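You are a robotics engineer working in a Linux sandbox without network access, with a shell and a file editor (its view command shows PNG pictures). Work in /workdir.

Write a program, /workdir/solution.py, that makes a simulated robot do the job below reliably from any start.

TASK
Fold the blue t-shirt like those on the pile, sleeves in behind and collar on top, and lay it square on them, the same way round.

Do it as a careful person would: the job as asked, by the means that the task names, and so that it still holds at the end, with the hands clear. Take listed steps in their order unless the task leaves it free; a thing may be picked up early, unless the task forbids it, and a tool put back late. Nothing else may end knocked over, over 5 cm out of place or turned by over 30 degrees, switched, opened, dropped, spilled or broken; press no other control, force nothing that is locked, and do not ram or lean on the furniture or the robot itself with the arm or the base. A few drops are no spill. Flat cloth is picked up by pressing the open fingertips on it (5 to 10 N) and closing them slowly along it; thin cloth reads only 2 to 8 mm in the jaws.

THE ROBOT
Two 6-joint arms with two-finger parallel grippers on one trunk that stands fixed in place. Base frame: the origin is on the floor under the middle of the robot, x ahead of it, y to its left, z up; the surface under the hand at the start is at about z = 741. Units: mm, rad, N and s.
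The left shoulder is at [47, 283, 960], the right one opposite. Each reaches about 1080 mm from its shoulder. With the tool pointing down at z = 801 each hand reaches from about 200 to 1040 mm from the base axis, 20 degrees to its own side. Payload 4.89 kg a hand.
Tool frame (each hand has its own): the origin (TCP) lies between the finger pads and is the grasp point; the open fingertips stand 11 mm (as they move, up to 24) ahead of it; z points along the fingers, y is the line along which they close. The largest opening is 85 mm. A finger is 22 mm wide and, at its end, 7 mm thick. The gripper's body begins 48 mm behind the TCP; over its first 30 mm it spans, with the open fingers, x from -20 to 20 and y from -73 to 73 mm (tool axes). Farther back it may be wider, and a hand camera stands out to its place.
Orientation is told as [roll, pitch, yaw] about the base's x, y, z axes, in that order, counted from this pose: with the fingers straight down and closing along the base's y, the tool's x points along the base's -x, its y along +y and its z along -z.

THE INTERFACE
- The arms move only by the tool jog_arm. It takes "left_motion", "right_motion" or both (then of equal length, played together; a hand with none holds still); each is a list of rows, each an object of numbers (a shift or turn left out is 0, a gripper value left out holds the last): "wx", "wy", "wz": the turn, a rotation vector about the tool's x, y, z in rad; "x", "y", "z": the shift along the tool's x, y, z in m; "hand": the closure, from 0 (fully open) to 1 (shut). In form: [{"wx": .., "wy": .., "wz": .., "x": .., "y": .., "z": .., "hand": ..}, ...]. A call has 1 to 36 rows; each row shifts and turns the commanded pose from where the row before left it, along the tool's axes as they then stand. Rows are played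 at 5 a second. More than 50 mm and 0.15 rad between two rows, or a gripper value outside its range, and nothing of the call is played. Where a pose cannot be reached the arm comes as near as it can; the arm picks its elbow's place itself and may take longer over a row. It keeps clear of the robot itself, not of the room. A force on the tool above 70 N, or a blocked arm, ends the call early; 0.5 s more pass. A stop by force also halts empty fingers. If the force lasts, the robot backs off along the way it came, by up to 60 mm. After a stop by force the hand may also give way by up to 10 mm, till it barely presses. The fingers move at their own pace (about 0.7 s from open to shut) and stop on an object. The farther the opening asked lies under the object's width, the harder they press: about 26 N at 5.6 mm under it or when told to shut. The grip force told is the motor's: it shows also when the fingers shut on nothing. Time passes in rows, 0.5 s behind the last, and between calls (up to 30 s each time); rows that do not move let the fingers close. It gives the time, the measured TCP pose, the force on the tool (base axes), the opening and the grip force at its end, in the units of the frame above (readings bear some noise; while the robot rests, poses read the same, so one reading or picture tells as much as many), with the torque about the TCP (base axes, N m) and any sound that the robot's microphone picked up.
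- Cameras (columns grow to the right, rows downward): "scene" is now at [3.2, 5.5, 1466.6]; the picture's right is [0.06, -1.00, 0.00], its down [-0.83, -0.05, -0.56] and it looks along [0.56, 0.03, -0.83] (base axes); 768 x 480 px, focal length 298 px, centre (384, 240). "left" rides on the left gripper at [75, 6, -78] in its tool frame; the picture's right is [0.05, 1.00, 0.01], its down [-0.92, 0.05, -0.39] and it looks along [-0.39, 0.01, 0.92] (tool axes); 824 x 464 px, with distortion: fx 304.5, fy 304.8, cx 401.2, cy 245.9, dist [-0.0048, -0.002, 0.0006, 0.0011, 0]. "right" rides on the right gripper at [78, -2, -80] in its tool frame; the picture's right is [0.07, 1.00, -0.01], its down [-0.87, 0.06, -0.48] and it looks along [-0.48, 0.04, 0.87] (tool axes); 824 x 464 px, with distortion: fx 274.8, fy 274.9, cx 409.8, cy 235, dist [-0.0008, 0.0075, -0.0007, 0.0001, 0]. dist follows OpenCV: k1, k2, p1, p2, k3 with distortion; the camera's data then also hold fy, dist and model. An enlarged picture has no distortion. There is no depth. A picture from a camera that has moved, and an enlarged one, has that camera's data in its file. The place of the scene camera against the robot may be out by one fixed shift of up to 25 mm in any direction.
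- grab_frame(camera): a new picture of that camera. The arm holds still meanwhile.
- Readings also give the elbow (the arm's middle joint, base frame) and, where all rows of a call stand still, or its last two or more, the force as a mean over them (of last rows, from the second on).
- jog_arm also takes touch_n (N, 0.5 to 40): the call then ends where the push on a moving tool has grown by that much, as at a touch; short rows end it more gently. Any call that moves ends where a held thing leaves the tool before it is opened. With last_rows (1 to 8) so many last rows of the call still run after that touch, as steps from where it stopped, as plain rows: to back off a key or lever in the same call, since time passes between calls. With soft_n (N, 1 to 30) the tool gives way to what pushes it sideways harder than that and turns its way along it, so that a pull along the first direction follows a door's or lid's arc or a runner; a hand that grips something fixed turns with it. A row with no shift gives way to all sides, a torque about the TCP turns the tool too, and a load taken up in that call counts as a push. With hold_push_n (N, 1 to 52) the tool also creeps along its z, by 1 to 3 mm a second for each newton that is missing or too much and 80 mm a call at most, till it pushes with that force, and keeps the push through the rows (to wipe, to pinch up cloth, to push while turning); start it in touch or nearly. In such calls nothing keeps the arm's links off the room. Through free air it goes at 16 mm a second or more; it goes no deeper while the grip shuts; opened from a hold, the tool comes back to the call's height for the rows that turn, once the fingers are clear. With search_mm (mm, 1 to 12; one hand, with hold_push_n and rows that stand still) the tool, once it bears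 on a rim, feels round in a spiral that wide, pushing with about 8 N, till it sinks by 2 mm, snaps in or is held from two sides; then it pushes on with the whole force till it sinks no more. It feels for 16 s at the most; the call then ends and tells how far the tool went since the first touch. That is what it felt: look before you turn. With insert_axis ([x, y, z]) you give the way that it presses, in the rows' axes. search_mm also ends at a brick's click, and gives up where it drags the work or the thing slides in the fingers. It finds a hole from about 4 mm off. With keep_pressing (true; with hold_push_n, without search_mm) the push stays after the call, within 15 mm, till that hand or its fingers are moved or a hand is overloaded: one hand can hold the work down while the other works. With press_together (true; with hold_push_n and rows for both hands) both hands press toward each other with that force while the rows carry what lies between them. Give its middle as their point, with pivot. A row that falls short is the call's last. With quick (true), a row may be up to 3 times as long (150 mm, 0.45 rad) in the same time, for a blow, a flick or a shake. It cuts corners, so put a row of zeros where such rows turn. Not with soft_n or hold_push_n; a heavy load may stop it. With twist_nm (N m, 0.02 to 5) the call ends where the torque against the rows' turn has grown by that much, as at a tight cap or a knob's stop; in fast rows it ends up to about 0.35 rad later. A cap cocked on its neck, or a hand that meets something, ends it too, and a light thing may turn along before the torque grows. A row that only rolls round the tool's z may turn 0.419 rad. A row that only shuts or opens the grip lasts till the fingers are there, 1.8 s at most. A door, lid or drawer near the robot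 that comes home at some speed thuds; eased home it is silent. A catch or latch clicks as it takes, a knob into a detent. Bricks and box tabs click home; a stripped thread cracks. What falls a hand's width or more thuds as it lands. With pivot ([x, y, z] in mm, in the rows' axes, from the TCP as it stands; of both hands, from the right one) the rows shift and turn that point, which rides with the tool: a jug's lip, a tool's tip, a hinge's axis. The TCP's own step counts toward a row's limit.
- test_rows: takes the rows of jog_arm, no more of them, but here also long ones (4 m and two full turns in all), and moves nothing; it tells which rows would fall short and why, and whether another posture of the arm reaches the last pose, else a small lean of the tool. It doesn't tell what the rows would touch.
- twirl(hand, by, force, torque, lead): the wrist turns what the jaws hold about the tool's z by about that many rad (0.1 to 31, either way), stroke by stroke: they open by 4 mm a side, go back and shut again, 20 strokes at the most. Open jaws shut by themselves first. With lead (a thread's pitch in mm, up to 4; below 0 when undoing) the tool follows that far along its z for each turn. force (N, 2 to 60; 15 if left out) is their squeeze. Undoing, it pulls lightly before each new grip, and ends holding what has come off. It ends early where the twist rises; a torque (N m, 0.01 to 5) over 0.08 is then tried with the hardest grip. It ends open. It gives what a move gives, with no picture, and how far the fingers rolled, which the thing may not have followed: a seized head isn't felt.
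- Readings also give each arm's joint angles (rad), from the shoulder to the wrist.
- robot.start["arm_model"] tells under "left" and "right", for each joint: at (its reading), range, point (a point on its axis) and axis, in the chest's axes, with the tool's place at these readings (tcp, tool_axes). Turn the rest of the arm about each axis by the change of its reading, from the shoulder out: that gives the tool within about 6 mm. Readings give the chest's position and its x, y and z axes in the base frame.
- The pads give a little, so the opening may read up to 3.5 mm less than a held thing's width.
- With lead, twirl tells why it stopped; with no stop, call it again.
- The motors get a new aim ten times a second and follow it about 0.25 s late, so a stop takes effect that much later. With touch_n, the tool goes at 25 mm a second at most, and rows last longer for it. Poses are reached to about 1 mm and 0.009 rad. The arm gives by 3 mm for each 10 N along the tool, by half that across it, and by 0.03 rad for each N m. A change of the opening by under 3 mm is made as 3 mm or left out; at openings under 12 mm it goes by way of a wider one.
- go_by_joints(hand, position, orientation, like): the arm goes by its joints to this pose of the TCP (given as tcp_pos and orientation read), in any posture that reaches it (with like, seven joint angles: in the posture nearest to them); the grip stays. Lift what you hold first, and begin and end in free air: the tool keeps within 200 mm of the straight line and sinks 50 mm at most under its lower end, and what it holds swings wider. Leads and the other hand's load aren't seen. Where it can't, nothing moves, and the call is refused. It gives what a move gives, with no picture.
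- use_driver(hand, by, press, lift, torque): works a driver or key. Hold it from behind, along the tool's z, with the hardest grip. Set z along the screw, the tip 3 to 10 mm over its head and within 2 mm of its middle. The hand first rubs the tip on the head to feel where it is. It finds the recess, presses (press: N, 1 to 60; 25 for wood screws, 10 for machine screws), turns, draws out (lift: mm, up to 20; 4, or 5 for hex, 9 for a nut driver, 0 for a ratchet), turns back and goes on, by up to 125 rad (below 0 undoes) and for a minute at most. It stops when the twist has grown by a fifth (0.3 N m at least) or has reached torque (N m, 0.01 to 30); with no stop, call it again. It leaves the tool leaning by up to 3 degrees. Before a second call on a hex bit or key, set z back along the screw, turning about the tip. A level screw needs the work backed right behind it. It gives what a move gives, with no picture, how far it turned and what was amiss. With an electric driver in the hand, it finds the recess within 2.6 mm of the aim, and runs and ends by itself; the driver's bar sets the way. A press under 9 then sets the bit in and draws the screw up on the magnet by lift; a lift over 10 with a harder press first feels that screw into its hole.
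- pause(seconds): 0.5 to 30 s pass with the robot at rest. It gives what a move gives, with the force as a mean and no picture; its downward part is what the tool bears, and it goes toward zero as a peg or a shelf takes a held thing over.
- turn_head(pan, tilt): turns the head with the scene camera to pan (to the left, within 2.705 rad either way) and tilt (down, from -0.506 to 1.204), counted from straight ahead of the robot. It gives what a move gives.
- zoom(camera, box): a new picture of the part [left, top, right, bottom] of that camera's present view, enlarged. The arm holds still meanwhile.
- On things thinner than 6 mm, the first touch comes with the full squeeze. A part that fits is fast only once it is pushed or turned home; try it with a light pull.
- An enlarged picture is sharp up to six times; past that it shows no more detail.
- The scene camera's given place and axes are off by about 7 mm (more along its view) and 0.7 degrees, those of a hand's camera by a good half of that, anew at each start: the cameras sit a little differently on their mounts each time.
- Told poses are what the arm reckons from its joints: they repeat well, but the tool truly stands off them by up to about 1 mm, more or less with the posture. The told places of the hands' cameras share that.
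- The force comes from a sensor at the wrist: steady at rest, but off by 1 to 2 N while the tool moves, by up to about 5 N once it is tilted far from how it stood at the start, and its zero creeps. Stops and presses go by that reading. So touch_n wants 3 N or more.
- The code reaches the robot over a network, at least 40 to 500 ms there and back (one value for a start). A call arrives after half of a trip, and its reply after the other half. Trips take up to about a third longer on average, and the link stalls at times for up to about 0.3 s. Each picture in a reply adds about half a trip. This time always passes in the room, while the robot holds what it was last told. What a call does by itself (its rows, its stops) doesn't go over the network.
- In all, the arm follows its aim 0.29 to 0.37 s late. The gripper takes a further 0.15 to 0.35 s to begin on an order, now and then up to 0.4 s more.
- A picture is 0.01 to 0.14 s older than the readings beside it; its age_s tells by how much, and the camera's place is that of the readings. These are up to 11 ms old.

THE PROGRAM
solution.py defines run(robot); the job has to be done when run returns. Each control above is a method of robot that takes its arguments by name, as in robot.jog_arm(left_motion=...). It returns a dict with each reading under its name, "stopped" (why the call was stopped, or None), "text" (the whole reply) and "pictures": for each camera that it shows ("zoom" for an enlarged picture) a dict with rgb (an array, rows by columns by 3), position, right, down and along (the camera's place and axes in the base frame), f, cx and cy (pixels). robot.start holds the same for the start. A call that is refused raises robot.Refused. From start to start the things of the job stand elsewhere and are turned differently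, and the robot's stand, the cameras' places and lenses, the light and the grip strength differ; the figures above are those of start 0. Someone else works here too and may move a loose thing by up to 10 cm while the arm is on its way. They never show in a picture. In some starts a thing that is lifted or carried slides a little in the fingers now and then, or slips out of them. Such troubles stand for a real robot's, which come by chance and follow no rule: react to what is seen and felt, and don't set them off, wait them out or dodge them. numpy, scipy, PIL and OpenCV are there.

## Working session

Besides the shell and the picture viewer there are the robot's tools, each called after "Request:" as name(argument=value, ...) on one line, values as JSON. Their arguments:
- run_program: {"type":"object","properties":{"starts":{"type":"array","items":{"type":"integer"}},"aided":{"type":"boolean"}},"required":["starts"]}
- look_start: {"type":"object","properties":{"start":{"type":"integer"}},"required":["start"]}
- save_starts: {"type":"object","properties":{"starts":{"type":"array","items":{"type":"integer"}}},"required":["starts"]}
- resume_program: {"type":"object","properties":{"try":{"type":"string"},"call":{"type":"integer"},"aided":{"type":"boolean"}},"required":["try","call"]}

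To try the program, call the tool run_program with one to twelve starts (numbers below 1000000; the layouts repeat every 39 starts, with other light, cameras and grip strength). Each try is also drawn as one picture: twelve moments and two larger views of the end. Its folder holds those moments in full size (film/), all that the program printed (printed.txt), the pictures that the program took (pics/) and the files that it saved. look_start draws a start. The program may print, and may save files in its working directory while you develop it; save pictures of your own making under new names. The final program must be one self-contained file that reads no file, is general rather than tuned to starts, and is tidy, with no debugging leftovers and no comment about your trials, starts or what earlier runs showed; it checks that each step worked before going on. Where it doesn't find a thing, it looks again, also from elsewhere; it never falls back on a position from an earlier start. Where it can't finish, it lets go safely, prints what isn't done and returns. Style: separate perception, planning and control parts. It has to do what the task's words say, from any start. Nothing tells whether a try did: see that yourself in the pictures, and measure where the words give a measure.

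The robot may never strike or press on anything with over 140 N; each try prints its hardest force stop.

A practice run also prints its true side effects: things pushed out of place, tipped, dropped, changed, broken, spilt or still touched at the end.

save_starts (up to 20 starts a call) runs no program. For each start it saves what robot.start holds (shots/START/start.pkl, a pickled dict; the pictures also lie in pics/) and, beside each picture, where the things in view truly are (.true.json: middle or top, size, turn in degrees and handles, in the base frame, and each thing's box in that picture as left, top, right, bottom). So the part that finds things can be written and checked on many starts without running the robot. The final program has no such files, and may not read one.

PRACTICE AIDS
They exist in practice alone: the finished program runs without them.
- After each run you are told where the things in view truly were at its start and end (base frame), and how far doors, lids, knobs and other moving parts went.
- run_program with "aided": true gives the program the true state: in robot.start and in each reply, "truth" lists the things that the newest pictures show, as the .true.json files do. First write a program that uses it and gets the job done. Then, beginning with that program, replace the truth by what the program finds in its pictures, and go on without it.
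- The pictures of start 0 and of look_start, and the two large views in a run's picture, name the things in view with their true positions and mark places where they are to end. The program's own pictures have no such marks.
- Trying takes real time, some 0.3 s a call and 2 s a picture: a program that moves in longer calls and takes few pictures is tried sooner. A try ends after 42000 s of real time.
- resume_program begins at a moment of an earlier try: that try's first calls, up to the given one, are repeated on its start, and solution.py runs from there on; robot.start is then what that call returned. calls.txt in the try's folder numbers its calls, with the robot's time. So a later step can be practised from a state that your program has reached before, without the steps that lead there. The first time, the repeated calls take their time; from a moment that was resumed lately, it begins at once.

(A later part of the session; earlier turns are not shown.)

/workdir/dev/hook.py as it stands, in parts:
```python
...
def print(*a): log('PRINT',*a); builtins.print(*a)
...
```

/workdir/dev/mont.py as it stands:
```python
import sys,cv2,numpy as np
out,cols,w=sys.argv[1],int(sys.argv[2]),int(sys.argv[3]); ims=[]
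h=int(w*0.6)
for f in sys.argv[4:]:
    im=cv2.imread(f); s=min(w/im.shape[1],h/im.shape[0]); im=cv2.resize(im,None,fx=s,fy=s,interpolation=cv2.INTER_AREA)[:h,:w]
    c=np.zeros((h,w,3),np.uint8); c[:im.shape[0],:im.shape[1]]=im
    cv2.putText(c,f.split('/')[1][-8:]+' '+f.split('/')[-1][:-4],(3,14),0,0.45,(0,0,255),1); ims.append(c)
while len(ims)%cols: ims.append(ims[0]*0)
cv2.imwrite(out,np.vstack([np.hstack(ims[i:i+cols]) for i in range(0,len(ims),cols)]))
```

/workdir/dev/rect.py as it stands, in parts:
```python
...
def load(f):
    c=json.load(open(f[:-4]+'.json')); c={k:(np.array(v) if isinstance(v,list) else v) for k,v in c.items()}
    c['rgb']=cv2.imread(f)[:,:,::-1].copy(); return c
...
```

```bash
    """Chooses both hands' grips, and where the packet is to lie when they take it."""

    def __init__(self, models, pile, width, table_z):
        self.models, self.pile, self.width, self.table_z = models, pile, width, table_z

    def plan(self, spots):
        """The grips, and a frame at one of the spots, with the least strain and skew."""
        frames = [Frame(spot, self.pile.frame.angle + turn)
                  for spot in spots for turn in np.linspace(-1.2, 1.2, 7)]
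        best = (np.inf, None, None)
        for cost, grips in self.landing_choices()[:16]:
            if cost + 0.15 > best[0]:
                break
            for frame in frames:
                total = (cost + self.strain(grips, frame)
                         + 0.05 * abs(frame.angle - self.pile.frame.angle)
                         + 2e-4 * np.linalg.norm(frame.origin - self.pile.frame.origin))
                if total < best[0]:
                    best = (total, grips, frame)
        return best[1:]

    def landing_choices(self):
        """Pairs of grips with what they cost over the pile, the best first."""
        frames = landing_frames(self.pile.frame)
        leans = [(tilt, skew) for tilt in (0.8, 0.65, 0.5, 0.35)
                 for skew in np.linspace(-0.9, 0.9, 19) if np.cos(tilt) * np.cos(skew) > 0.58]
        choices = []
        for side in (1, -1):
            grips, postures, costs = {}, {}, {}
            for hand, own_side in zip(HANDS, (side, -side)):
                grips[hand] = [SideGrip(own_side, *lean, end) for lean in leans for end in (1, -1)]
                postures[hand], costs[hand] = self.arm_strain(hand, [
                    [grip.pose(frames[0], self.width), grip.pose(frames[-1], self.width),
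                     grip.pose(frames[-1], self.width, -25, 40)] for grip in grips[hand]])
                costs[hand] += [abs(grip.skew) + 0.8 - grip.tilt for grip in grips[hand]]
            for i, j in product(*(np.argsort(costs[hand])[:60] for hand in HANDS)):
                crowding = self.crowding(postures["left"], i, postures["right"], j)
                choices.append((costs["left"][i] + costs["right"][j] + crowding,
                                {"left": grips["left"][i], "right": grips["right"][j]}))
        return sorted(choices, key=lambda choice: choice[0])

    def strain(self, grips, start):
        """How far taking the packet at a frame and carrying it over breaks the arms' limits."""
        lift, across = carrying_frames(start, self.pile.frame, 3)
        postures, total = {}, 0.0
        for hand, grip in grips.items():
            path = [grip.hover(start, self.width), grip.pose(start, self.width, -15, 58)]
            path += [grip.pose(frame, self.width) for frame in [start] + lift + across]
            postures[hand], strain = self.arm_strain(hand, [path])
            total += strain[0]
        return total + self.crowding(postures["left"], 0, postures["right"], 0)

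    def arm_strain(self, hand, paths):
        """An arm's postures along paths; for each, the cm by which it breaks its worst limit."""
        model = self.models[hand]
        posture = model.posture(np.array([[pose.tcp for pose in path] for path in paths]),
                                np.array([[pose.axes for pose in path] for path in paths]))
        u, v = self.pile.frame.local(posture.balls)
        over_pile = (abs(u) < self.pile.length / 2 + 40) & (abs(v) < self.pile.width / 2 + 40)
        ground = np.where(over_pile, self.pile.frame.origin[2], self.table_z)
        excess = [posture.span - model.MAX_SPAN, model.MIN_SPAN - posture.span,
                  200 * (abs(np.unwrap(posture.roll)) - model.MAX_ROLL),
                  (ground + 1.2 * posture.radii - posture.balls[..., 2]).max(-1)]
        return posture, np.maximum(np.max(excess, (0, 2)), 0) / 10

    @staticmethod
    def crowding(left, i, right, j):
        """A cost that grows as the arms come within 45 mm of each other on paths i and j."""
        distances = np.linalg.norm(left.balls[i][:, :, None] - right.balls[j][:, None], axis=-1)
        clearance = (distances - left.radii[:, None] - right.radii).min()
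        return (max(45 - clearance, 0) / 30) ** 2


E
cat > src/d_control.py <<'E'
# ------------------------------------------------------------------------------------- control

class Arms:
    """Plays paths of poses on the robot and keeps its newest readings."""

    ROW_SHIFT, ROW_TURN, ROWS_A_CALL = 48.0, 0.145, 36

    def __init__(self, robot):
        self.robot = robot
        self.reading = robot.start
        self.models = {hand: ArmModel(robot.start, hand) for hand in HANDS}

    def pose(self, hand):
        turn = Rotation.from_euler("xyz", self.reading[hand + "_orientation"]).as_matrix()
        return Pose(np.array(self.reading[hand + "_tcp_pos"], float), turn @ pointing_down(0.0),
                    self.reading[hand + "_finger_gap"])

    def nearest(self, point):
        return min(HANDS, key=lambda hand: np.linalg.norm(self.models[hand].base - point))

    def holding(self, hands, thickness):
        return all(thickness < self.pose(hand).gap < 20 for hand in hands)

    def balls(self, camera):
        """What of the arms may stand in a camera's view, as pairs of centre and radius."""
        balls = []
        for hand, model in self.models.items():
            posture = model.posture(*self.pose(hand)[:2])
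            chain = list(zip(posture.balls, posture.radii + 20))
            balls += chain[:-model.HAND_BALLS] if hand == camera else chain
        return balls

    def play(self, paths):
        """Follows paths of equal length, one for each hand. False if the robot stopped early."""
        rows = {hand: [] for hand in paths}
        last = {hand: self.pose(hand) for hand in paths}
        for poses in zip(*paths.values()):
            goals = {hand: self.models[hand].within_reach(pose) for hand, pose in zip(paths, poses)}
            count = max(self.rows_between(last[hand], goals[hand]) for hand in paths)
            for hand in paths:
                rows[hand] += self.rows(last[hand], goals[hand], count)
            last = goals
        for first in range(0, max(map(len, rows.values())), self.ROWS_A_CALL):
            self.reading = self.robot.jog_arm(**{
                hand + "_motion": rows[hand][first:first + self.ROWS_A_CALL] for hand in paths})
            if self.reading["stopped"]:
                return False
        return True

    def rows_between(self, start, goal):
        shift = np.linalg.norm(goal.tcp - start.tcp) / self.ROW_SHIFT
        turn = np.linalg.norm(turn_between(start.axes, goal.axes)) / self.ROW_TURN
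        return int(max(shift, turn)) + 1

    @staticmethod
    def rows(start, goal, count):
        turn = turn_between(start.axes, goal.axes) / count
        shift = (goal.tcp - start.tcp) / count / 1000
        closure = np.clip(1 - goal.gap / FULL_GAP, 0, 1)
        return [dict(zip(("x", "y", "z", "wx", "wy", "wz", "hand"),
                         map(float, [*(shift @ start.axes @ rotation(turn * k)), *turn, closure])))
                for k in range(count)]

    def move(self, goals):
        """Takes hands through free air to poses, and makes sure that they got there."""
        for _ in range(3):
            steps = max(self.rows_between(self.pose(hand), goals[hand]) for hand in goals) + 1
            self.play({hand: self.models[hand].way(self.pose(hand), goal, max(steps, 4))
                       for hand, goal in goals.items()})
            if all(np.linalg.norm(self.pose(hand).tcp - goal.tcp) < 15
                   for hand, goal in goals.items()):
                return
        raise Unfinished("an arm does not get to where it is needed")

    def rest(self):
        self.move({hand: rest_pose(hand) for hand in HANDS})

    def press(self, hands, force, rows=4):
        self.reading = self.robot.jog_arm(
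            hold_push_n=force, **{hand + "_motion": [{}] * rows for hand in hands})

    def rise(self, hands, gap):
        """Opens the fingers where they are, then lifts them off the cloth."""
        poses = {hand: self.pose(hand) for hand in hands}
        self.play({hand: [Pose(pose.tcp + UP * height, pose.axes, max(gap, pose.gap))
                          for height in (1, 2, 3, 4, 20, 60)] for hand, pose in poses.items()})


class Eyes:
    """Takes the pictures, from wherever a thing shows whole."""

    def __init__(self, robot, arms):
        self.robot, self.arms = robot, arms
        self.mounts = {hand: (robot.start["pictures"][hand], arms.pose(hand)) for hand in HANDS}

    def view(self, camera, centre, radius):
        picture = self.robot.grab_frame(camera=camera)["pictures"][camera]
        return TopView(picture, centre, radius, self.arms.balls(camera))

    def search(self, find, name, z):
        """A rough outline from the scene camera, which turns until it finds the thing."""
        self.arms.rest()
        for pan, tilt in ((0.0, 0.95), (-0.5, 0.9), (0.5, 0.9), (0.0, 0.7)):
            self.robot.turn_head(pan=pan, tilt=tilt)
            outline = find(self.view("scene", np.array([600.0, 0.0, z]), 850))
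            if outline:
                return outline
        for hand in HANDS:
            outline = find(self.view(hand, np.array([600.0, 0.0, z]), 850))
            if outline:
                return outline
        raise Unfinished(f"the {name} is nowhere to be seen")

    def from_above(self, find, name, centre, radius, hand=None):
        """The view and the outline of a thing that is thought to lie within a circle."""
        for attempt in range(4):
            looker = hand or self.arms.nearest(centre)
            goals = {other: rest_pose(other) for other in HANDS}
            goals[looker] = viewing_pose(*self.mounts[looker], centre,
                                         min(radius, 250) + 15 + 10 * attempt, 0.0)
            self.arms.move(goals)
            view = self.view(looker, centre, radius + 90)
            outline = find(view)
            if (outline and view.shows_all_of(outline)
                    and (attempt == 3 or np.linalg.norm(outline.centre - centre) < 35)):
                return view, outline
            outline = outline or self.search(find, name, centre[2])
            centre, radius = outline.centre, max(radius, outline.radius)
        raise Unfinished(f"the {name} does not show whole")

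    def has_moved(self, outline):
        """Whether any camera, from where it is now, sees that a thing has left its outline."""
        return any(self.view(camera, outline.centre, outline.radius + 20)
                   .contradicts(outline, margin)
                   for camera, margin in (("left", 18), ("right", 18), ("scene", 45)))


E
cat > dev/hook.py <<'E'
# ---- development hooks
import builtins, time, pickle
_log=open('log.txt','w'); _t0=time.time()
def log(*a): builtins.print(*a,file=_log,flush=True)
def print(*a): log('PRINT',*a); builtins.print(*a)
class Spy:
    def __init__(s,r): s.r=r; s.start=r.start; s.Refused=r.Refused; s.truth=r.start.get('truth'); s.n=0
    def __getattr__(s,k):
        def f(**kw):
            import sys
            l=getattr(s.r,k)(**kw); s.n+=1
            if l.get('truth'): s.truth=l['truth']
            if k=='jog_arm':
                fr=sys._getframe(1); names=[]
                while fr and fr.f_code.co_name not in('run','_run','do'): names.append(fr.f_code.co_name); fr=fr.f_back
                log('J%d %s t=%.1f rt=%.0f'%(s.n,'<'.join(names[:3]),l['time'],time.time()-_t0),*['| %s %s F%s gap %s'%(h[0],np.round(l[h+'_tcp_pos']).astype(int).tolist(),np.round(l[h+'_contact_force']).astype(int).tolist(),l[h+'_finger_gap']) for h in HANDS if h+'_motion' in kw],l['stopped'])
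            return l
        return f
_play=Arms.play
def play(self,paths):
    ok=_play(self,paths)
    for h,p in paths.items():
        g=self.models[h].within_reach(p[-1]); e=np.linalg.norm(self.pose(h).tcp-g.tcp); a=np.linalg.norm(turn_between(self.pose(h).axes,g.axes))
        if e>5 or a>.04: log('SHORT',h,round(e,1),round(a,2),self.reading['text'][:200].replace('\n',' '))
    return ok
Arms.play=play
def things(robot):
    t=robot.truth
    return t['things'] if isinstance(t,dict) else (t or [])
def fmt(b): return 'box(%.0f %.0f z%.0f a%.1f L%.0f W%.0f)'%(*b.frame.origin,np.degrees(wrap(b.frame.angle)),b.length,b.width)
E
cat > dev/dry.py <<'E'
def run(robot):
    robot=Spy(robot); arms=Arms(robot); eyes=Eyes(robot,arms)
    T=things(robot); sh=[t for t in T if t['name'].startswith('blue')][0]; z=sh['centre'][2]-2
    s=eyes.search(TopView.shirt,'shirt',NOMINAL_TABLE_Z); p=eyes.search(TopView.pile,'pile',z+35)
    log('coarse',np.round(s.centre-sh['centre']),round(s.area),np.round(p.centre),round(p.area))
    view,o=eyes.from_above(TopView.pile,'pile',p.centre,p.radius); sc=collar_scores(view,o); pile=sc[0][1]
    log('pile',fmt(pile),[round(1000*a,1) for a,_ in sc])
    view,o=eyes.from_above(TopView.shirt,'shirt',np.array([*s.centre[:2],z+3]),s.radius); F=flat_shirt_frame(o); F.origin[2]=z
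    oc=np.array(sh['own_corners']); k=np.array([hem_corner(o,F,-1),hem_corner(o,F,1),o.farthest(sleeve_direction(F,1)),o.farthest(sleeve_direction(F,-1))])
    d=np.array(sh['neck'])-(oc[0]+oc[1])/2
    log('shirt err',np.round(np.array(F.local(k))-np.array(F.local(oc))).T.tolist(),round(np.degrees(F.angle-np.arctan2(d[1],d[0])),1))
    P=side_fold(o,F,1,pile.width,0)
    arms.move({h:finger_at(q.point+UP*90,-q.out,q.axes,q.gap) for h,q in P.items()}); log('moved',eyes.has_moved(o))
    arms.rest()
    t=time.process_time(); pl=CarryPlanner(arms.models,pile,180,z)
    grips,K=pl.plan([F.point(u,v) for u in (150,220,290) for v in (-70,0,70,140)])
    log('plan',{h:np.round(g,2).tolist() for h,g in grips.items()},np.round(K.origin),round(np.degrees(wrap(K.angle))),'strain',round(pl.strain(grips,K),2),'cpu',round(time.process_time()-t,1))
    arms.move({h:g.hover(K,180) for h,g in grips.items()})
    lift,across=carrying_frames(K,pile.frame,14); land=landing_frames(pile.frame)
    arms.play({h:[g.pose(f,180) for f in lift[1:]+across] for h,g in grips.items()}); log('pile moved',eyes.has_moved(p))
    arms.play({h:[g.pose(f,180) for f in land[:-2]+[land[-1].shifted(0,0,25)]] for h,g in grips.items()})
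    arms.play({h:g.leaving_path(land[-1].shifted(0,0,25),180) for h,g in grips.items()})
    arms.rest()
E
cat src/[a-d]_*.py dev/hook.py dev/dry.py > solution.py; cat src/[a-d]_*.py > /tmp/core.py; cat > dev/plantest.py <<'E'
import sys,time,pickle; sys.path[:0]=['/tmp','/workdir/dev']
from core import *
from piles import out
st=pickle.load(open('/workdir/shots/0/start.pkl','rb')); M={h:ArmModel(st,h) for h in HANDS}
for s,x,y,a,hx,hy,sa,z in out:
    t=time.time(); F=Frame([hx,hy,z],sa); pl=CarryPlanner(M,Box(Frame([x,y,z+38],a),212,180),180,z)
    g,K=pl.plan([F.point(u,v) for u in (150,220,290) for v in (-70,0,70,140)]); t=time.time()-t
    c=[c for c,gg in pl.landing_choices() if gg==g][0]-sum(abs(q.skew)+.8-q.tilt for q in g.values())
    print(s,round(np.degrees(a)),*[np.round(q,2).tolist() for q in g.values()],np.round(K.origin[:2]),round(np.degrees(K.angle)),'land %.2f carry %.2f t %.1f'%(c,pl.strain(g,K),t))
E
python3 dev/plantest.py
```

```text
0 14 [1.0, 0.8, 0.0, 1.0] [-1.0, 0.8, 0.0, 1.0] [ 501. -125.] 14 land 0.00 carry 0.00 t 0.8
1 -33 [1.0, 0.8, 0.4, 1.0] [-1.0, 0.8, 0.0, 1.0] [ 438. -141.] 13 land 0.00 carry 0.00 t 0.8
2 -57 [1.0, 0.8, 0.4, -1.0] [-1.0, 0.8, -0.1, -1.0] [556. -17.] -57 land 0.00 carry 0.00 t 0.8
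3 4 [1.0, 0.8, 0.0, 1.0] [-1.0, 0.8, 0.0, 1.0] [ 604. -100.] 27 land 0.00 carry 0.00 t 0.8
4 59 [1.0, 0.8, -0.4, -1.0] [-1.0, 0.8, 0.0, 1.0] [552.  89.] 59 land 0.00 carry 0.00 t 0.8
5 -13 [1.0, 0.8, 0.0, 1.0] [-1.0, 0.8, 0.0, 1.0] [528. -29.] 33 land 0.00 carry 0.00 t 0.8
6 77 [1.0, 0.8, -0.5, -1.0] [-1.0, 0.65, 0.0, 1.0] [567.   5.] 77 land 0.00 carry 0.00 t 1.3
7 0 [1.0, 0.8, 0.0, 1.0] [-1.0, 0.8, 0.0, 1.0] [533. -28.] 23 land 0.00 carry 0.00 t 0.8
8 -51 [1.0, 0.8, 0.3, -1.0] [-1.0, 0.8, 0.0, 1.0] [ 495. -126.] 18 land 0.00 carry 0.00 t 0.8
9 -5 [1.0, 0.8, 0.0, 1.0] [-1.0, 0.8, 0.0, 1.0] [524.  57.] 40 land 0.00 carry 0.00 t 0.8
10 10 [1.0, 0.8, 0.0, 1.0] [-1.0, 0.8, 0.0, 1.0] [ 608. -199.] 10 land 0.00 carry 0.00 t 0.8
11 -50 [1.0, 0.8, 0.1, 1.0] [-1.0, 0.8, -0.1, -1.0] [516.  -9.] -50 land 0.00 carry 0.00 t 0.8
12 -67 [-1.0, 0.8, 0.5, 1.0] [1.0, 0.5, 0.1, -1.0] [575.   5.] -67 land 0.03 carry 0.03 t 0.8
13 25 [1.0, 0.8, -0.4, 1.0] [-1.0, 0.8, 0.0, 1.0] [ 508. -143.] 25 land 0.01 carry 0.01 t 0.8
14 -71 [-1.0, 0.35, 0.2, 1.0] [1.0, 0.65, 0.0, 1.0] [ 579. -106.] -94 land 0.07 carry 0.07 t 0.8
15 -41 [1.0, 0.8, 0.0, -1.0] [-1.0, 0.8, 0.0, 1.0] [468. -94.] 5 land 0.00 carry 0.00 t 0.8
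16 67 [1.0, 0.65, -0.7, 1.0] [-1.0, 0.8, 0.0, 1.0] [468. -88.] 67 land 0.17 carry 0.17 t 1.6
17 -69 [-1.0, 0.5, 0.7, -1.0] [1.0, 0.65, 0.0, 1.0] [ 567. -138.] -69 land 0.03 carry 0.03 t 0.8
18 34 [1.0, 0.8, 0.0, 1.0] [-1.0, 0.8, 0.0, 1.0] [497.  48.] 34 land 0.00 carry 0.00 t 0.8
19 0 [1.0, 0.8, 0.0, 1.0] [-1.0, 0.8, 0.0, 1.0] [514. -68.] 22 land 0.00 carry 0.00 t 0.8
```

Request:
run_program(starts=[0,1,2,3,4,6,10,12,14,15,16,17], aided=true)

```text
start 0: the program crashed; ended at 20 s after 16 calls; force stops 0; side effects: none; picture: runs/013_start0/film.png
truly, at the start (base frame, mm): blue t-shirt middle [554.0, -31.0, 743.0], its own corners (two of the hem, then the upper outer ends) [[394.0, -268.0, 743.0], [279.0, 45.0, 743.0], [574.0, 245.0, 744.0], [749.0, -229.0, 744.0]], the middle of its top edge [744.0, 39.0, 742.0], 100% lying open; folded t-shirt middle [416.0, -385.0, 771.0]; folded t-shirt middle [420.0, -377.0, 751.0]
truly, at the end (base frame, mm): blue t-shirt middle [554.0, -31.0, 743.0], its own corners (two of the hem, then the upper outer ends) [[394.0, -268.0, 743.0], [279.0, 45.0, 743.0], [574.0, 245.0, 744.0], [749.0, -229.0, 744.0]], the middle of its top edge [744.0, 39.0, 742.0], 100% lying open
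Traceback (most recent call last):
  File "solution.py", line 771, in run
    view,o=eyes.from_above(TopView.shirt,'shirt',np.array([*s.centre[:2],z+3]),s.radius); F=flat_shirt_frame(o); F.origin[2]=z
           ~~~~~~~~~~~~~~~^^^^^^^^^^^^^^^^^^^^^^^^^^^^^^^^^^^^^^^^^^^^^^^^^^^^^^^^^^^^^^
  File "solution.py", line 725, in from_above
    raise Unfinished(f"the {name} does not show whole")
<run_path>.Unfinished: the shirt does not show whole

start 1: the program crashed; ended at 28 s after 21 calls; force stops 0; side effects: none; picture: runs/013_start1/film.png
truly, at the start (base frame, mm): blue t-shirt middle [513.0, -63.0, 752.0], its own corners (two of the hem, then the upper outer ends) [[298.0, -252.0, 751.0], [266.0, 80.0, 752.0], [603.0, 199.0, 752.0], [651.0, -303.0, 752.0]], the middle of its top edge [715.0, -44.0, 751.0], 100% lying open; folded t-shirt middle [501.0, -539.0, 779.0]; folded t-shirt middle [509.0, -537.0, 759.0]
truly, at the end (base frame, mm): blue t-shirt middle [513.0, -63.0, 752.0], its own corners (two of the hem, then the upper outer ends) [[298.0, -252.0, 751.0], [266.0, 80.0, 752.0], [603.0, 199.0, 752.0], [651.0, -303.0, 752.0]], the middle of its top edge [715.0, -44.0, 751.0], 100% lying open
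Traceback (most recent call last):
  File "solution.py", line 771, in run
    view,o=eyes.from_above(TopView.shirt,'shirt',np.array([*s.centre[:2],z+3]),s.radius); F=flat_shirt_frame(o); F.origin[2]=z
           ~~~~~~~~~~~~~~~^^^^^^^^^^^^^^^^^^^^^^^^^^^^^^^^^^^^^^^^^^^^^^^^^^^^^^^^^^^^^^
  File "solution.py", line 725, in from_above
    raise Unfinished(f"the {name} does not show whole")
<run_path>.Unfinished: the shirt does not show whole

start 2: the program crashed; ended at 18 s after 16 calls; force stops 0; side effects: none; picture: runs/013_start2/film.png
truly, at the start (base frame, mm): blue t-shirt middle [643.0, 46.0, 752.0], its own corners (two of the hem, then the upper outer ends) [[398.0, -100.0, 751.0], [427.0, 231.0, 751.0], [780.0, 287.0, 752.0], [735.0, -215.0, 751.0]], the middle of its top edge [845.0, 28.0, 751.0], 100% lying open; folded t-shirt middle [556.0, -375.0, 779.0]; folded t-shirt middle [565.0, -376.0, 759.0]
truly, at the end (base frame, mm): blue t-shirt middle [643.0, 46.0, 752.0], its own corners (two of the hem, then the upper outer ends) [[398.0, -100.0, 751.0], [427.0, 231.0, 751.0], [780.0, 287.0, 752.0], [735.0, -215.0, 751.0]], the middle of its top edge [845.0, 28.0, 751.0], 100% lying open; folded t-shirt middle [556.0, -375.0, 779.0]
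Traceback (most recent call last):
  File "solution.py", line 771, in run
    view,o=eyes.from_above(TopView.shirt,'shirt',np.array([*s.centre[:2],z+3]),s.radius); F=flat_shirt_frame(o); F.origin[2]=z
           ~~~~~~~~~~~~~~~^^^^^^^^^^^^^^^^^^^^^^^^^^^^^^^^^^^^^^^^^^^^^^^^^^^^^^^^^^^^^^
  File "solution.py", line 725, in from_above
    raise Unfinished(f"the {name} does not show whole")
<run_path>.Unfinished: the shirt does not show whole

start 3: the program ran to its end; ended at 41 s after 23 calls; force stops 0; side effects: none; picture: runs/013_start3/film.png
truly, at the start (base frame, mm): blue t-shirt middle [597.0, -29.0, 742.0], its own corners (two of the hem, then the upper outer ends) [[412.0, -241.0, 746.0], [336.0, 82.0, 742.0], [652.0, 240.0, 743.0], [762.0, -250.0, 743.0]], the middle of its top edge [795.0, 15.0, 741.0], 100% lying open; folded t-shirt middle [543.0, -314.0, 769.0]; folded t-shirt middle [548.0, -308.0, 749.0]
truly, at the end (base frame, mm): blue t-shirt middle [597.0, -29.0, 742.0], its own corners (two of the hem, then the upper outer ends) [[412.0, -241.0, 746.0], [336.0, 82.0, 742.0], [652.0, 240.0, 743.0], [762.0, -250.0, 743.0]], the middle of its top edge [795.0, 15.0, 741.0], 100% lying open; folded t-shirt middle [543.0, -314.0, 769.0]; folded t-shirt middle [548.0, -308.0, 749.0]

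start 4: the program ran to its end; ended at 44 s after 25 calls; force stops 0; side effects: none; picture: runs/013_start4/film.png
truly, at the start (base frame, mm): blue t-shirt middle [541.0, 160.0, 738.0], its own corners (two of the hem, then the upper outer ends) [[371.0, -69.0, 738.0], [271.0, 249.0, 738.0], [576.0, 434.0, 738.0], [720.0, -47.0, 737.0]], the middle of its top edge [735.0, 219.0, 737.0], 100% lying open; folded t-shirt middle [452.0, -364.0, 766.0]; folded t-shirt middle [450.0, -356.0, 746.0]
truly, at the end (base frame, mm): blue t-shirt middle [541.0, 160.0, 738.0], its own corners (two of the hem, then the upper outer ends) [[371.0, -69.0, 738.0], [271.0, 249.0, 738.0], [576.0, 434.0, 738.0], [720.0, -47.0, 737.0]], the middle of its top edge [735.0, 219.0, 737.0], 100% lying open; folded t-shirt middle [452.0, -364.0, 766.0]; folded t-shirt middle [450.0, -356.0, 746.0]

start 6: the program crashed; ended at 27 s after 20 calls; force stops 0; side effects: none; picture: runs/013_start6/film.png
truly, at the start (base frame, mm): blue t-shirt middle [655.0, 67.0, 739.0], its own corners (two of the hem, then the upper outer ends) [[408.0, -77.0, 739.0], [440.0, 255.0, 739.0], [793.0, 307.0, 740.0], [745.0, -195.0, 740.0]], the middle of its top edge [857.0, 48.0, 739.0], 100% lying open; folded t-shirt middle [496.0, -348.0, 767.0]; folded t-shirt middle [491.0, -341.0, 747.0]
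truly, at the end (base frame, mm): blue t-shirt middle [655.0, 67.0, 739.0], its own corners (two of the hem, then the upper outer ends) [[408.0, -77.0, 739.0], [440.0, 255.0, 739.0], [793.0, 307.0, 740.0], [745.0, -195.0, 740.0]], the middle of its top edge [857.0, 48.0, 739.0], 100% lying open; folded t-shirt middle [496.0, -348.0, 767.0]; folded t-shirt middle [491.0, -341.0, 747.0]
Traceback (most recent call last):
  File "solution.py", line 771, in run
    view,o=eyes.from_above(TopView.shirt,'shirt',np.array([*s.centre[:2],z+3]),s.radius); F=flat_shirt_frame(o); F.origin[2]=z
           ~~~~~~~~~~~~~~~^^^^^^^^^^^^^^^^^^^^^^^^^^^^^^^^^^^^^^^^^^^^^^^^^^^^^^^^^^^^^^
  File "solution.py", line 725, in from_above
    raise Unfinished(f"the {name} does not show whole")
<run_path>.Unfinished: the shirt does not show whole

start 10: the program crashed; ended at 31 s after 23 calls; force stops 0; side effects: none; picture: runs/013_start10/film.png
truly, at the start (base frame, mm): blue t-shirt middle [675.0, -115.0, 740.0], its own corners (two of the hem, then the upper outer ends) [[478.0, -322.0, 740.0], [417.0, 5.0, 740.0], [741.0, 154.0, 741.0], [835.0, -342.0, 741.0]], the middle of its top edge [874.0, -78.0, 740.0], 100% lying open; folded t-shirt middle [548.0, -540.0, 768.0]; folded t-shirt middle [553.0, -533.0, 748.0]
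truly, at the end (base frame, mm): blue t-shirt middle [675.0, -115.0, 740.0], its own corners (two of the hem, then the upper outer ends) [[478.0, -322.0, 740.0], [417.0, 5.0, 740.0], [741.0, 154.0, 741.0], [835.0, -342.0, 741.0]], the middle of its top edge [874.0, -78.0, 740.0], 100% lying open; folded t-shirt middle [548.0, -540.0, 768.0]; folded t-shirt middle [553.0, -533.0, 748.0]
Traceback (most recent call last):
  File "solution.py", line 771, in run
    view,o=eyes.from_above(TopView.shirt,'shirt',np.array([*s.centre[:2],z+3]),s.radius); F=flat_shirt_frame(o); F.origin[2]=z
           ~~~~~~~~~~~~~~~^^^^^^^^^^^^^^^^^^^^^^^^^^^^^^^^^^^^^^^^^^^^^^^^^^^^^^^^^^^^^^
  File "solution.py", line 725, in from_above
    raise Unfinished(f"the {name} does not show whole")
<run_path>.Unfinished: the shirt does not show whole

start 12: the program crashed; ended at 51 s after 25 calls; force stops 0; side effects: none; picture: runs/013_start12/film.png
truly, at the start (base frame, mm): blue t-shirt middle [644.0, 50.0, 733.0], its own corners (two of the hem, then the upper outer ends) [[541.0, -216.0, 733.0], [359.0, 62.0, 733.0], [602.0, 324.0, 734.0], [878.0, -99.0, 734.0]], the middle of its top edge [813.0, 161.0, 733.0], 100% lying open; folded t-shirt middle [530.0, -430.0, 761.0]; folded t-shirt middle [538.0, -433.0, 741.0]
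truly, at the end (base frame, mm): blue t-shirt middle [644.0, 50.0, 733.0], its own corners (two of the hem, then the upper outer ends) [[541.0, -216.0, 733.0], [359.0, 62.0, 733.0], [602.0, 324.0, 734.0], [878.0, -99.0, 734.0]], the middle of its top edge [813.0, 161.0, 733.0], 100% lying open; folded t-shirt middle [530.0, -430.0, 761.0]; folded t-shirt middle [538.0, -433.0, 741.0]
Traceback (most recent call last):
  File "solution.py", line 786, in run
    arms.rest()
    ~~~~~~~~~^^
  File "solution.py", line 672, in rest
    self.move({hand: rest_pose(hand) for hand in HANDS})
    ~~~~~~~~~^^^^^^^^^^^^^^^^^^^^^^^^^^^^^^^^^^^^^^^^^^^
  File "solution.py", line 669, in move
    raise Unfinished("an arm does not get to where it is needed")
<run_path>.Unfinished: an arm does not get to where it is needed

start 14: the program ran to its end; ended at 46 s after 22 calls; force stops 0; side effects: none; picture: runs/013_start14/film.png
truly, at the start (base frame, mm): blue t-shirt middle [655.0, -29.0, 743.0], its own corners (two of the hem, then the upper outer ends) [[437.0, -214.0, 742.0], [410.0, 118.0, 743.0], [749.0, 231.0, 743.0], [789.0, -272.0, 743.0]], the middle of its top edge [857.0, -13.0, 742.0], 100% lying open; folded t-shirt middle [530.0, -409.0, 770.0]; folded t-shirt middle [537.0, -412.0, 750.0]
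truly, at the end (base frame, mm): blue t-shirt middle [655.0, -29.0, 743.0], its own corners (two of the hem, then the upper outer ends) [[437.0, -214.0, 742.0], [410.0, 118.0, 743.0], [749.0, 231.0, 743.0], [789.0, -272.0, 743.0]], the middle of its top edge [857.0, -13.0, 742.0], 100% lying open; folded t-shirt middle [530.0, -409.0, 770.0]; folded t-shirt middle [537.0, -412.0, 750.0]

start 15: the program ran to its end; ended at 48 s after 24 calls; force stops 0; side effects: none; picture: runs/013_start15/film.png
truly, at the start (base frame, mm): blue t-shirt middle [559.0, -37.0, 743.0], its own corners (two of the hem, then the upper outer ends) [[306.0, -168.0, 743.0], [354.0, 162.0, 743.0], [709.0, 196.0, 744.0], [635.0, -303.0, 744.0]], the middle of its top edge [760.0, -66.0, 743.0], 100% lying open; folded t-shirt middle [399.0, -475.0, 771.0]; folded t-shirt middle [408.0, -474.0, 751.0]
truly, at the end (base frame, mm): blue t-shirt middle [559.0, -37.0, 743.0], its own corners (two of the hem, then the upper outer ends) [[306.0, -168.0, 743.0], [354.0, 162.0, 743.0], [709.0, 196.0, 744.0], [635.0, -303.0, 744.0]], the middle of its top edge [760.0, -66.0, 743.0], 100% lying open; folded t-shirt middle [399.0, -475.0, 771.0]; folded t-shirt middle [408.0, -474.0, 751.0]

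start 16: the program ran to its end; ended at 45 s after 23 calls; force stops 0; side effects: none; picture: runs/013_start16/film.png
truly, at the start (base frame, mm): blue t-shirt middle [551.0, -19.0, 732.0], its own corners (two of the hem, then the upper outer ends) [[317.0, -183.0, 732.0], [321.0, 150.0, 732.0], [668.0, 232.0, 733.0], [662.0, -272.0, 733.0]], the middle of its top edge [753.0, -21.0, 732.0], 100% lying open; folded t-shirt middle [416.0, -444.0, 760.0]; folded t-shirt middle [413.0, -437.0, 740.0]
truly, at the end (base frame, mm): blue t-shirt middle [551.0, -19.0, 732.0], its own corners (two of the hem, then the upper outer ends) [[317.0, -183.0, 732.0], [321.0, 150.0, 732.0], [668.0, 232.0, 733.0], [662.0, -272.0, 733.0]], the middle of its top edge [753.0, -21.0, 732.0], 100% lying open; folded t-shirt middle [416.0, -444.0, 760.0]; folded t-shirt middle [413.0, -437.0, 740.0]

start 17: the program crashed; ended at 20 s after 16 calls; force stops 0; side effects: none; picture: runs/013_start17/film.png
truly, at the start (base frame, mm): blue t-shirt middle [633.0, -53.0, 750.0], its own corners (two of the hem, then the upper outer ends) [[439.0, -263.0, 749.0], [372.0, 63.0, 749.0], [694.0, 217.0, 750.0], [796.0, -277.0, 750.0]], the middle of its top edge [831.0, -12.0, 749.0], 100% lying open; folded t-shirt middle [533.0, -489.0, 777.0]; folded t-shirt middle [541.0, -493.0, 757.0]
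truly, at the end (base frame, mm): blue t-shirt middle [633.0, -53.0, 750.0], its own corners (two of the hem, then the upper outer ends) [[439.0, -263.0, 749.0], [372.0, 63.0, 749.0], [694.0, 217.0, 750.0], [796.0, -277.0, 750.0]], the middle of its top edge [831.0, -12.0, 749.0], 100% lying open
Traceback (most recent call last):
  File "solution.py", line 771, in run
    view,o=eyes.from_above(TopView.shirt,'shirt',np.array([*s.centre[:2],z+3]),s.radius); F=flat_shirt_frame(o); F.origin[2]=z
           ~~~~~~~~~~~~~~~^^^^^^^^^^^^^^^^^^^^^^^^^^^^^^^^^^^^^^^^^^^^^^^^^^^^^^^^^^^^^^
  File "solution.py", line 725, in from_above
    raise Unfinished(f"the {name} does not show whole")
<run_path>.Unfinished: the shirt does not show whole
```

```bash
cd /workdir; for s in 0 1 2 3 4 6 10 12 14 15 16 17; do echo == $s; grep -v '^J.*None$' runs/013_start$s/log.txt | sed 's/\.0\b//g' | cut -c1-260; done
```

```text
== 0
coarse [-5.  9. -2.] 145507 [ 405. -358.  776.] 32276
pile box(413 -385 z776 a13.8 L210 W178) [np.float64(27.1), np.float64(8.3), np.float64(6.3), np.float64(5.8)]
== 1
coarse [ -2.  15. -11.] 155346 [ 488. -499.  785.] 33828
pile box(506 -533 z785 a-32.7 L211 W178) [np.float64(26.4), np.float64(7.5), np.float64(6), np.float64(5.2)]
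== 2
coarse [ -2.   7. -11.] 160074 [ 546. -358.  785.] 35943
pile box(557 -368 z785 a-56.6 L211 W179) [np.float64(26.8), np.float64(8), np.float64(6.5), np.float64(5.4)]
== 3
coarse [-12. -12.  -1.] 156017 [ 522. -320.  775.] 33411
pile box(538 -313 z775 a4.1 L200 W171) [np.float64(27.6), np.float64(7.7), np.float64(6), np.float64(5)]
shirt err [[-1, 5], [-0, -1], [-17, 4], [-13, -2]] -0.2
moved False
plan {'left': [1, 0.8, 0, 1], 'right': [-1, 0.8, 0, 1]} [603. -99. 740.] 27 strain 0 cpu 0.8
pile moved False
== 4
coarse [-4.  4.  3.] 152396 [ 447. -351.  771.] 33093
pile box(447 -365 z771 a59.5 L213 W181) [np.float64(28.1), np.float64(8.3), np.float64(5.7), np.float64(5.5)]
shirt err [[-0, -3], [-2, -3], [-11, 8], [-5, -11]] 0.2
moved False
plan {'left': [1, 0.8, -0.4, -1], 'right': [-1, 0.8, 0, 1]} [552.  86. 736.] 60 strain 0 cpu 0.8
pile moved False
== 6
coarse [-3.  6.  2.] 153467 [ 501. -342.  772.] 32912
pile box(490 -349 z772 a77.9 L210 W178) [np.float64(31.1), np.float64(9.6), np.float64(6.5), np.float64(6.2)]
SHORT left 23.4 0.84 time: 19.1 left_tcp_pos: [868.7, 55.7, 1302.7] left_orientation: [-0.366, -0.502, 0.053] left_contact_force: [-0.5, -0.1, 0.5] left_moment: [0.08, 0, 0.09] left_finger_gap: 85.1 left_finger_force: 0
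SHORT left 12.6 0.88 time: 21.5 left_tcp_pos: [878.7, 53.8, 1306.3] left_orientation: [-0.381, -0.538, 0.066] left_contact_force: [-0.5, 0.3, 0.5] left_moment: [0.02, 0.01, 0.04] left_finger_gap: 85.1 left_finger_force: 0
== 10
coarse [-17.  -3.   1.] 148466 [ 540. -539.  773.] 34001
pile box(542 -536 z773 a10.2 L209 W176) [np.float64(28), np.float64(7.9), np.float64(6), np.float64(5.2)]
SHORT right 31.2 0.77 time: 23.7 left_tcp_pos: [439.8, 350.1, 1129.2] left_orientation: [0.003, 0.002, -0.002] left_contact_force: [0, 0.2, 0.1] left_moment: [-0.03, 0.01, 0] left_finger_gap: 85.2 left_finger_force: 0.
SHORT right 13.4 0.83 time: 26.3 left_tcp_pos: [439.9, 349.8, 1129.9] left_orientation: [0.002, -0.005, -0.002] left_contact_force: [-0.5, 0.1, 0.2] left_moment: [-0.01, -0.06, 0.01] left_finger_gap: 85.2 left_finger_force
== 12
coarse [-27. -24.   8.] 147894 [ 514. -434.  766.] 34509
pile box(531 -423 z766 a-66.1 L209 W177) [np.float64(26.7), np.float64(8.7), np.float64(7.1), np.float64(5.6)]
shirt err [[-4, -5], [-2, -8], [-15, -2], [-17, -12]] 0.2
moved False
plan {'left': [-1, 0.8, 0.5, 1], 'right': [1, 0.5, 0, 1]} [615. -60. 731.] -66 strain 0.06 cpu 0.8
pile moved False
SHORT left 850.1 1.84 time: 48.3 left_tcp_pos: [431.1, -467.5, 896.9] left_orientation: [-0.859, 0.255, 1.552] left_contact_force: [-0.2, -0.4, -1.9] left_moment: [-0.01, -0.26, 0.09] left_finger_gap: 85.2 left_finger_forc
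SHORT right 311.3 1.92 time: 48.3 left_tcp_pos: [431.1, -467.5, 896.9] left_orientation: [-0.859, 0.255, 1.552] left_contact_force: [-0.2, -0.4, -1.9] left_moment: [-0.01, -0.26, 0.09] left_finger_gap: 85.2 left_finger_forc
SHORT left 847.8 1.83 time: 49.6 left_tcp_pos: [431.3, -465.3, 897.7] left_orientation: [-0.858, 0.246, 1.543] left_contact_force: [-0.3, 0.5, -1.9] left_moment: [-0.09, -0.22, 0] left_finger_gap: 85.2 left_finger_force:
SHORT right 303.2 1.88 time: 49.6 left_tcp_pos: [431.3, -465.3, 897.7] left_orientation: [-0.858, 0.246, 1.543] left_contact_force: [-0.3, 0.5, -1.9] left_moment: [-0.09, -0.22, 0] left_finger_gap: 85.2 left_finger_force:
SHORT left 843.4 1.81 time: 51 left_tcp_pos: [431.4, -460.9, 898.2] left_orientation: [-0.858, 0.237, 1.534] left_contact_force: [-0.5, -0.2, -2.1] left_moment: [-0.02, -0.28, 0.08] left_finger_gap: 85.2 left_finger_forc
SHORT right 295.9 1.83 time: 51 left_tcp_pos: [431.4, -460.9, 898.2] left_orientation: [-0.858, 0.237, 1.534] left_contact_force: [-0.5, -0.2, -2.1] left_moment: [-0.02, -0.28, 0.08] left_finger_gap: 85.2 left_finger_forc
== 14
coarse [-27.   1.  -2.] 151170 [ 501. -389.  776.] 33865
pile box(530 -405 z776 a-70.1 L202 W172) [np.float64(29.5), np.float64(8), np.float64(6.6), np.float64(5.3)]
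shirt err [[6, 1], [3, -5], [-11, 2], [-9, -2]] 0.4
moved False
plan {'left': [-1, 0.65, 0.4, -1], 'right': [1, 0.5, 0, 1]} [ 583. -106.  741.] -70 strain 0.01 cpu 0.8
pile moved True
SHORT left 5.3 0 time: 46.2 left_tcp_pos: [435.5, 349.4, 1132.7] left_orientation: [0.002, -0.003, 0.002] left_contact_force: [0, 1.2, -0.4] left_moment: [-0.18, 0, 0.02] left_finger_gap: 85.1 left_finger_force: 0
== 15
coarse [-11.  20.  -2.] 155119 [ 388. -443.  776.] 34500
pile box(398 -468 z776 a-40.4 L200 W171) [np.float64(28.6), np.float64(7.7), np.float64(6.3), np.float64(5.6)]
shirt err [[5, 10], [6, 2], [-10, 7], [-9, 5]] -0.2
moved False
plan {'left': [1, 0.8, 0, -1], 'right': [-1, 0.8, 0, 1]} [474. -89. 741.] 5 strain 0 cpu 0.8
pile moved False
== 16
coarse [-19.   5.   9.] 150018 [ 410. -435.  765.] 33747
pile box(409 -445 z765 a66.8 L216 W184) [np.float64(28.2), np.float64(8.2), np.float64(5.9), np.float64(5.5)]
shirt err [[-11, 4], [-8, 9], [-6, 15], [-12, -9]] -0.4
moved False
plan {'left': [1, 0.65, -0.7, 1], 'right': [-1, 0.8, 0, 1]} [458. -82. 730.] 67 strain 0.2 cpu 2.5
pile moved False
== 17
coarse [ 2. -3. -9.] 155373 [ 525. -474.  783.] 34110
pile box(536 -483 z783 a-68.7 L200 W170) [np.float64(27.5), np.float64(7.5), np.float64(6.1), np.float64(5)]
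```

```bash
cd /workdir; ls runs/013_start0/pics runs/013_start3/pics | grep png | tr '\n' ' '; python3 dev/mont.py /tmp/m.png 2 824 $(ls runs/013_start0/pics/*right.png | sed -n '2,3p') $(ls runs/013_start3/pics/*right.png | sed -n '3p') $(ls runs/013_start1/pics/*scene.png | sed -n '2p'); grep -m1 -v 'None$' <(grep '^J' runs/013_start12/log.txt)
```

```text
000_left.png 000_right.png 000_scene.png 003_scene.png 006_scene.png 008_right.png 011_right.png 013_right.png 015_right.png 018_right.png 000_left.png 000_right.png 000_scene.png 003_scene.png 006_scene.png 008_right.png 011_right.png 013_left.png 014_right.png 015_scene.png 020_left.png 021_right.png 023_scene.png 
```

View /tmp/m.png

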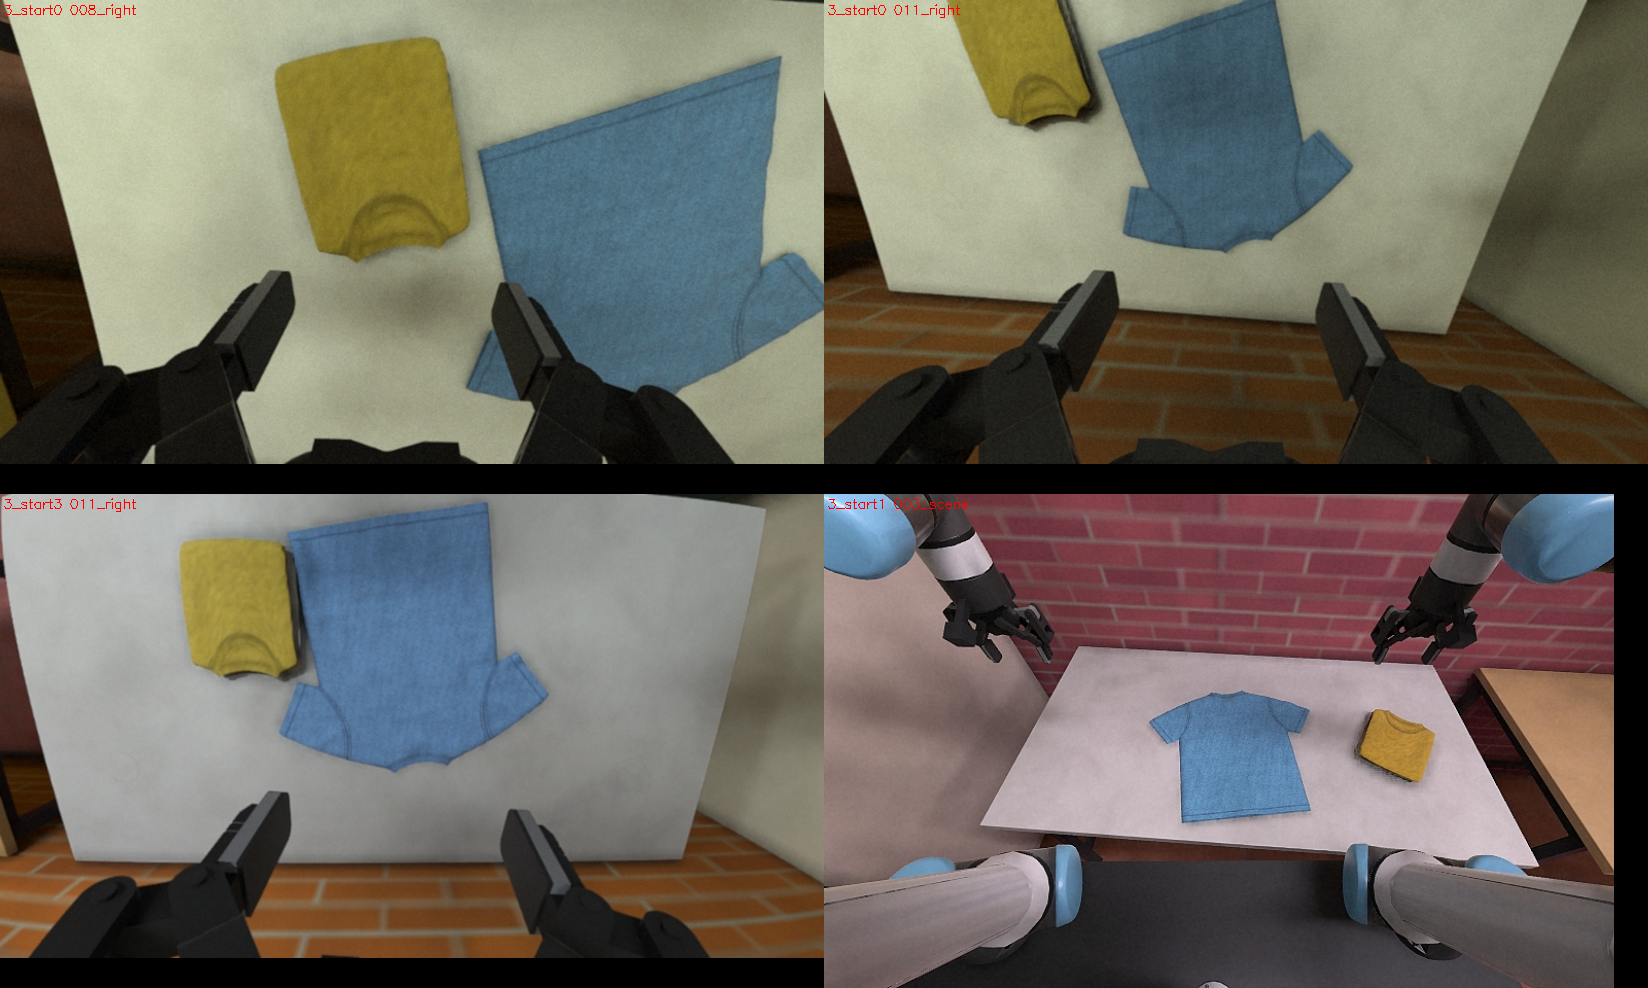

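```bash
cd /workdir; python3 - <<'E'
import pickle,numpy as np
for s in (0,1,3,4,12,14,15,16,17):
    d=pickle.load(open(f'/workdir/shots/{s}/start.pkl','rb'))
    for h in ('scene','left','right'):
        c=d['pictures'][h]; print(s,h,{k:v for k,v in c.items() if k not in('rgb','position','right','down','along','age_s')})
E
cat runs/013_start3/pics/008_right.json
```

```text
0 scene {'f': 297.7, 'cx': 384.0, 'cy': 240.0}
0 left {'f': 304.5, 'cx': 401.2, 'cy': 245.9, 'fy': 304.8, 'dist': array([-0.0048, -0.002 ,  0.0006,  0.0011,  0.    ]), 'model': 'radial'}
0 right {'f': 274.8, 'cx': 409.8, 'cy': 235.0, 'fy': 274.9, 'dist': array([-0.0008,  0.0075, -0.0007,  0.0001,  0.    ]), 'model': 'radial'}
1 scene {'f': 287.9, 'cx': 384.0, 'cy': 240.0}
1 left {'f': 317.2, 'cx': 391.9, 'cy': 231.9, 'fy': 317.2, 'dist': array([ 0.0267, -0.0205, -0.0018, -0.0005,  0.    ]), 'model': 'radial'}
1 right {'f': 354.2, 'cx': 428.3, 'cy': 244.0, 'fy': 354.5, 'dist': array([-0.0094, -0.016 , -0.0003, -0.0005,  0.    ]), 'model': 'radial'}
3 scene {'f': 309.3, 'cx': 384.0, 'cy': 240.0}
3 left {'f': 302.0, 'cx': 413.8, 'cy': 228.6, 'fy': 301.7, 'dist': array([ 0.0409, -0.0184, -0.0005, -0.0001,  0.    ]), 'model': 'radial'}
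3 right {'f': 317.2, 'cx': 409.9, 'cy': 238.8, 'fy': 317.3, 'dist': array([-0.0114, -0.0109,  0.0014,  0.0012,  0.    ]), 'model': 'radial'}
4 scene {'f': 287.5, 'cx': 384.0, 'cy': 240.0}
4 left {'f': 286.8, 'cx': 397.7, 'cy': 231.3, 'fy': 286.9, 'dist': array([ 0.0343,  0.0118, -0.0002, -0.0002,  0.    ]), 'model': 'radial'}
4 right {'f': 264.3, 'cx': 417.8, 'cy': 234.2, 'fy': 264.8, 'dist': array([-0.014 ,  0.0186,  0.    ,  0.0002,  0.    ]), 'model': 'radial'}
12 scene {'f': 368.0, 'cx': 384.0, 'cy': 240.0}
12 left {'f': 275.6, 'cx': 418.9, 'cy': 235.9, 'fy': 275.2, 'dist': array([ 0.0162, -0.001 , -0.0008, -0.0011,  0.    ]), 'model': 'radial'}
12 right {'f': 285.1, 'cx': 387.3, 'cy': 218.1, 'fy': 284.1, 'dist': array([-0.0273,  0.0092, -0.0011,  0.0002,  0.    ]), 'model': 'radial'}
14 scene {'f': 321.2, 'cx': 384.0, 'cy': 240.0}
14 left {'f': 298.9, 'cx': 413.3, 'cy': 237.1, 'fy': 298.6, 'dist': array([ 0.0354,  0.0007, -0.0014,  0.0019,  0.    ]), 'model': 'radial'}
14 right {'f': 268.1, 'cx': 404.0, 'cy': 228.3, 'fy': 268.0, 'dist': array([ 0.0439, -0.0111,  0.0004, -0.0003,  0.    ]), 'model': 'radial'}
15 scene {'f': 392.3, 'cx': 384.0, 'cy': 240.0}
15 left {'f': 310.8, 'cx': 401.2, 'cy': 229.4, 'fy': 310.5, 'dist': array([-0.0178, -0.008 ,  0.0001,  0.0024,  0.    ]), 'model': 'radial'}
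15 right {'f': 260.4, 'cx': 407.0, 'cy': 241.4, 'fy': 261.0, 'dist': array([ 0.041 ,  0.0002, -0.0013, -0.0004,  0.    ]), 'model': 'radial'}
16 scene {'f': 304.8, 'cx': 384.0, 'cy': 240.0}
16 left {'f': 283.7, 'cx': 408.2, 'cy': 225.2, 'fy': 283.5, 'dist': array([ 0.0078, -0.0098, -0.0003, -0.0005,  0.    ]), 'model': 'radial'}
16 right {'f': 273.7, 'cx': 423.7, 'cy': 228.0, 'fy': 274.8, 'dist': array([-0.0278,  0.0074, -0.0002, -0.0003,  0.    ]), 'model': 'radial'}
17 scene {'f': 325.1, 'cx': 384.0, 'cy': 240.0}
17 left {'f': 315.6, 'cx': 430.8, 'cy': 229.7, 'fy': 315.8, 'dist': array([ 0.0065, -0.0001,  0.0001, -0.0008,  0.    ]), 'model': 'radial'}
17 right {'f': 265.5, 'cx': 411.0, 'cy': 245.5, 'fy': 265.8, 'dist': array([ 0.0395, -0.0055,  0.001 , -0.0004,  0.    ]), 'model': 'radial'}
{"position": [522.6, -319.5, 1085.1], "right": [-0.094, 0.9953, 0.0222], "down": [0.9719, 0.0869, 0.219], "along": [0.2162, 0.0422, -0.9755], "f": 317.2, "cx": 409.9, "cy": 238.8, "fy": 317.3, "dist": [-0.0114, -0.0109, 0.0014, 0.0012, 0], "model": "radial", "age_s": 0.025}
```

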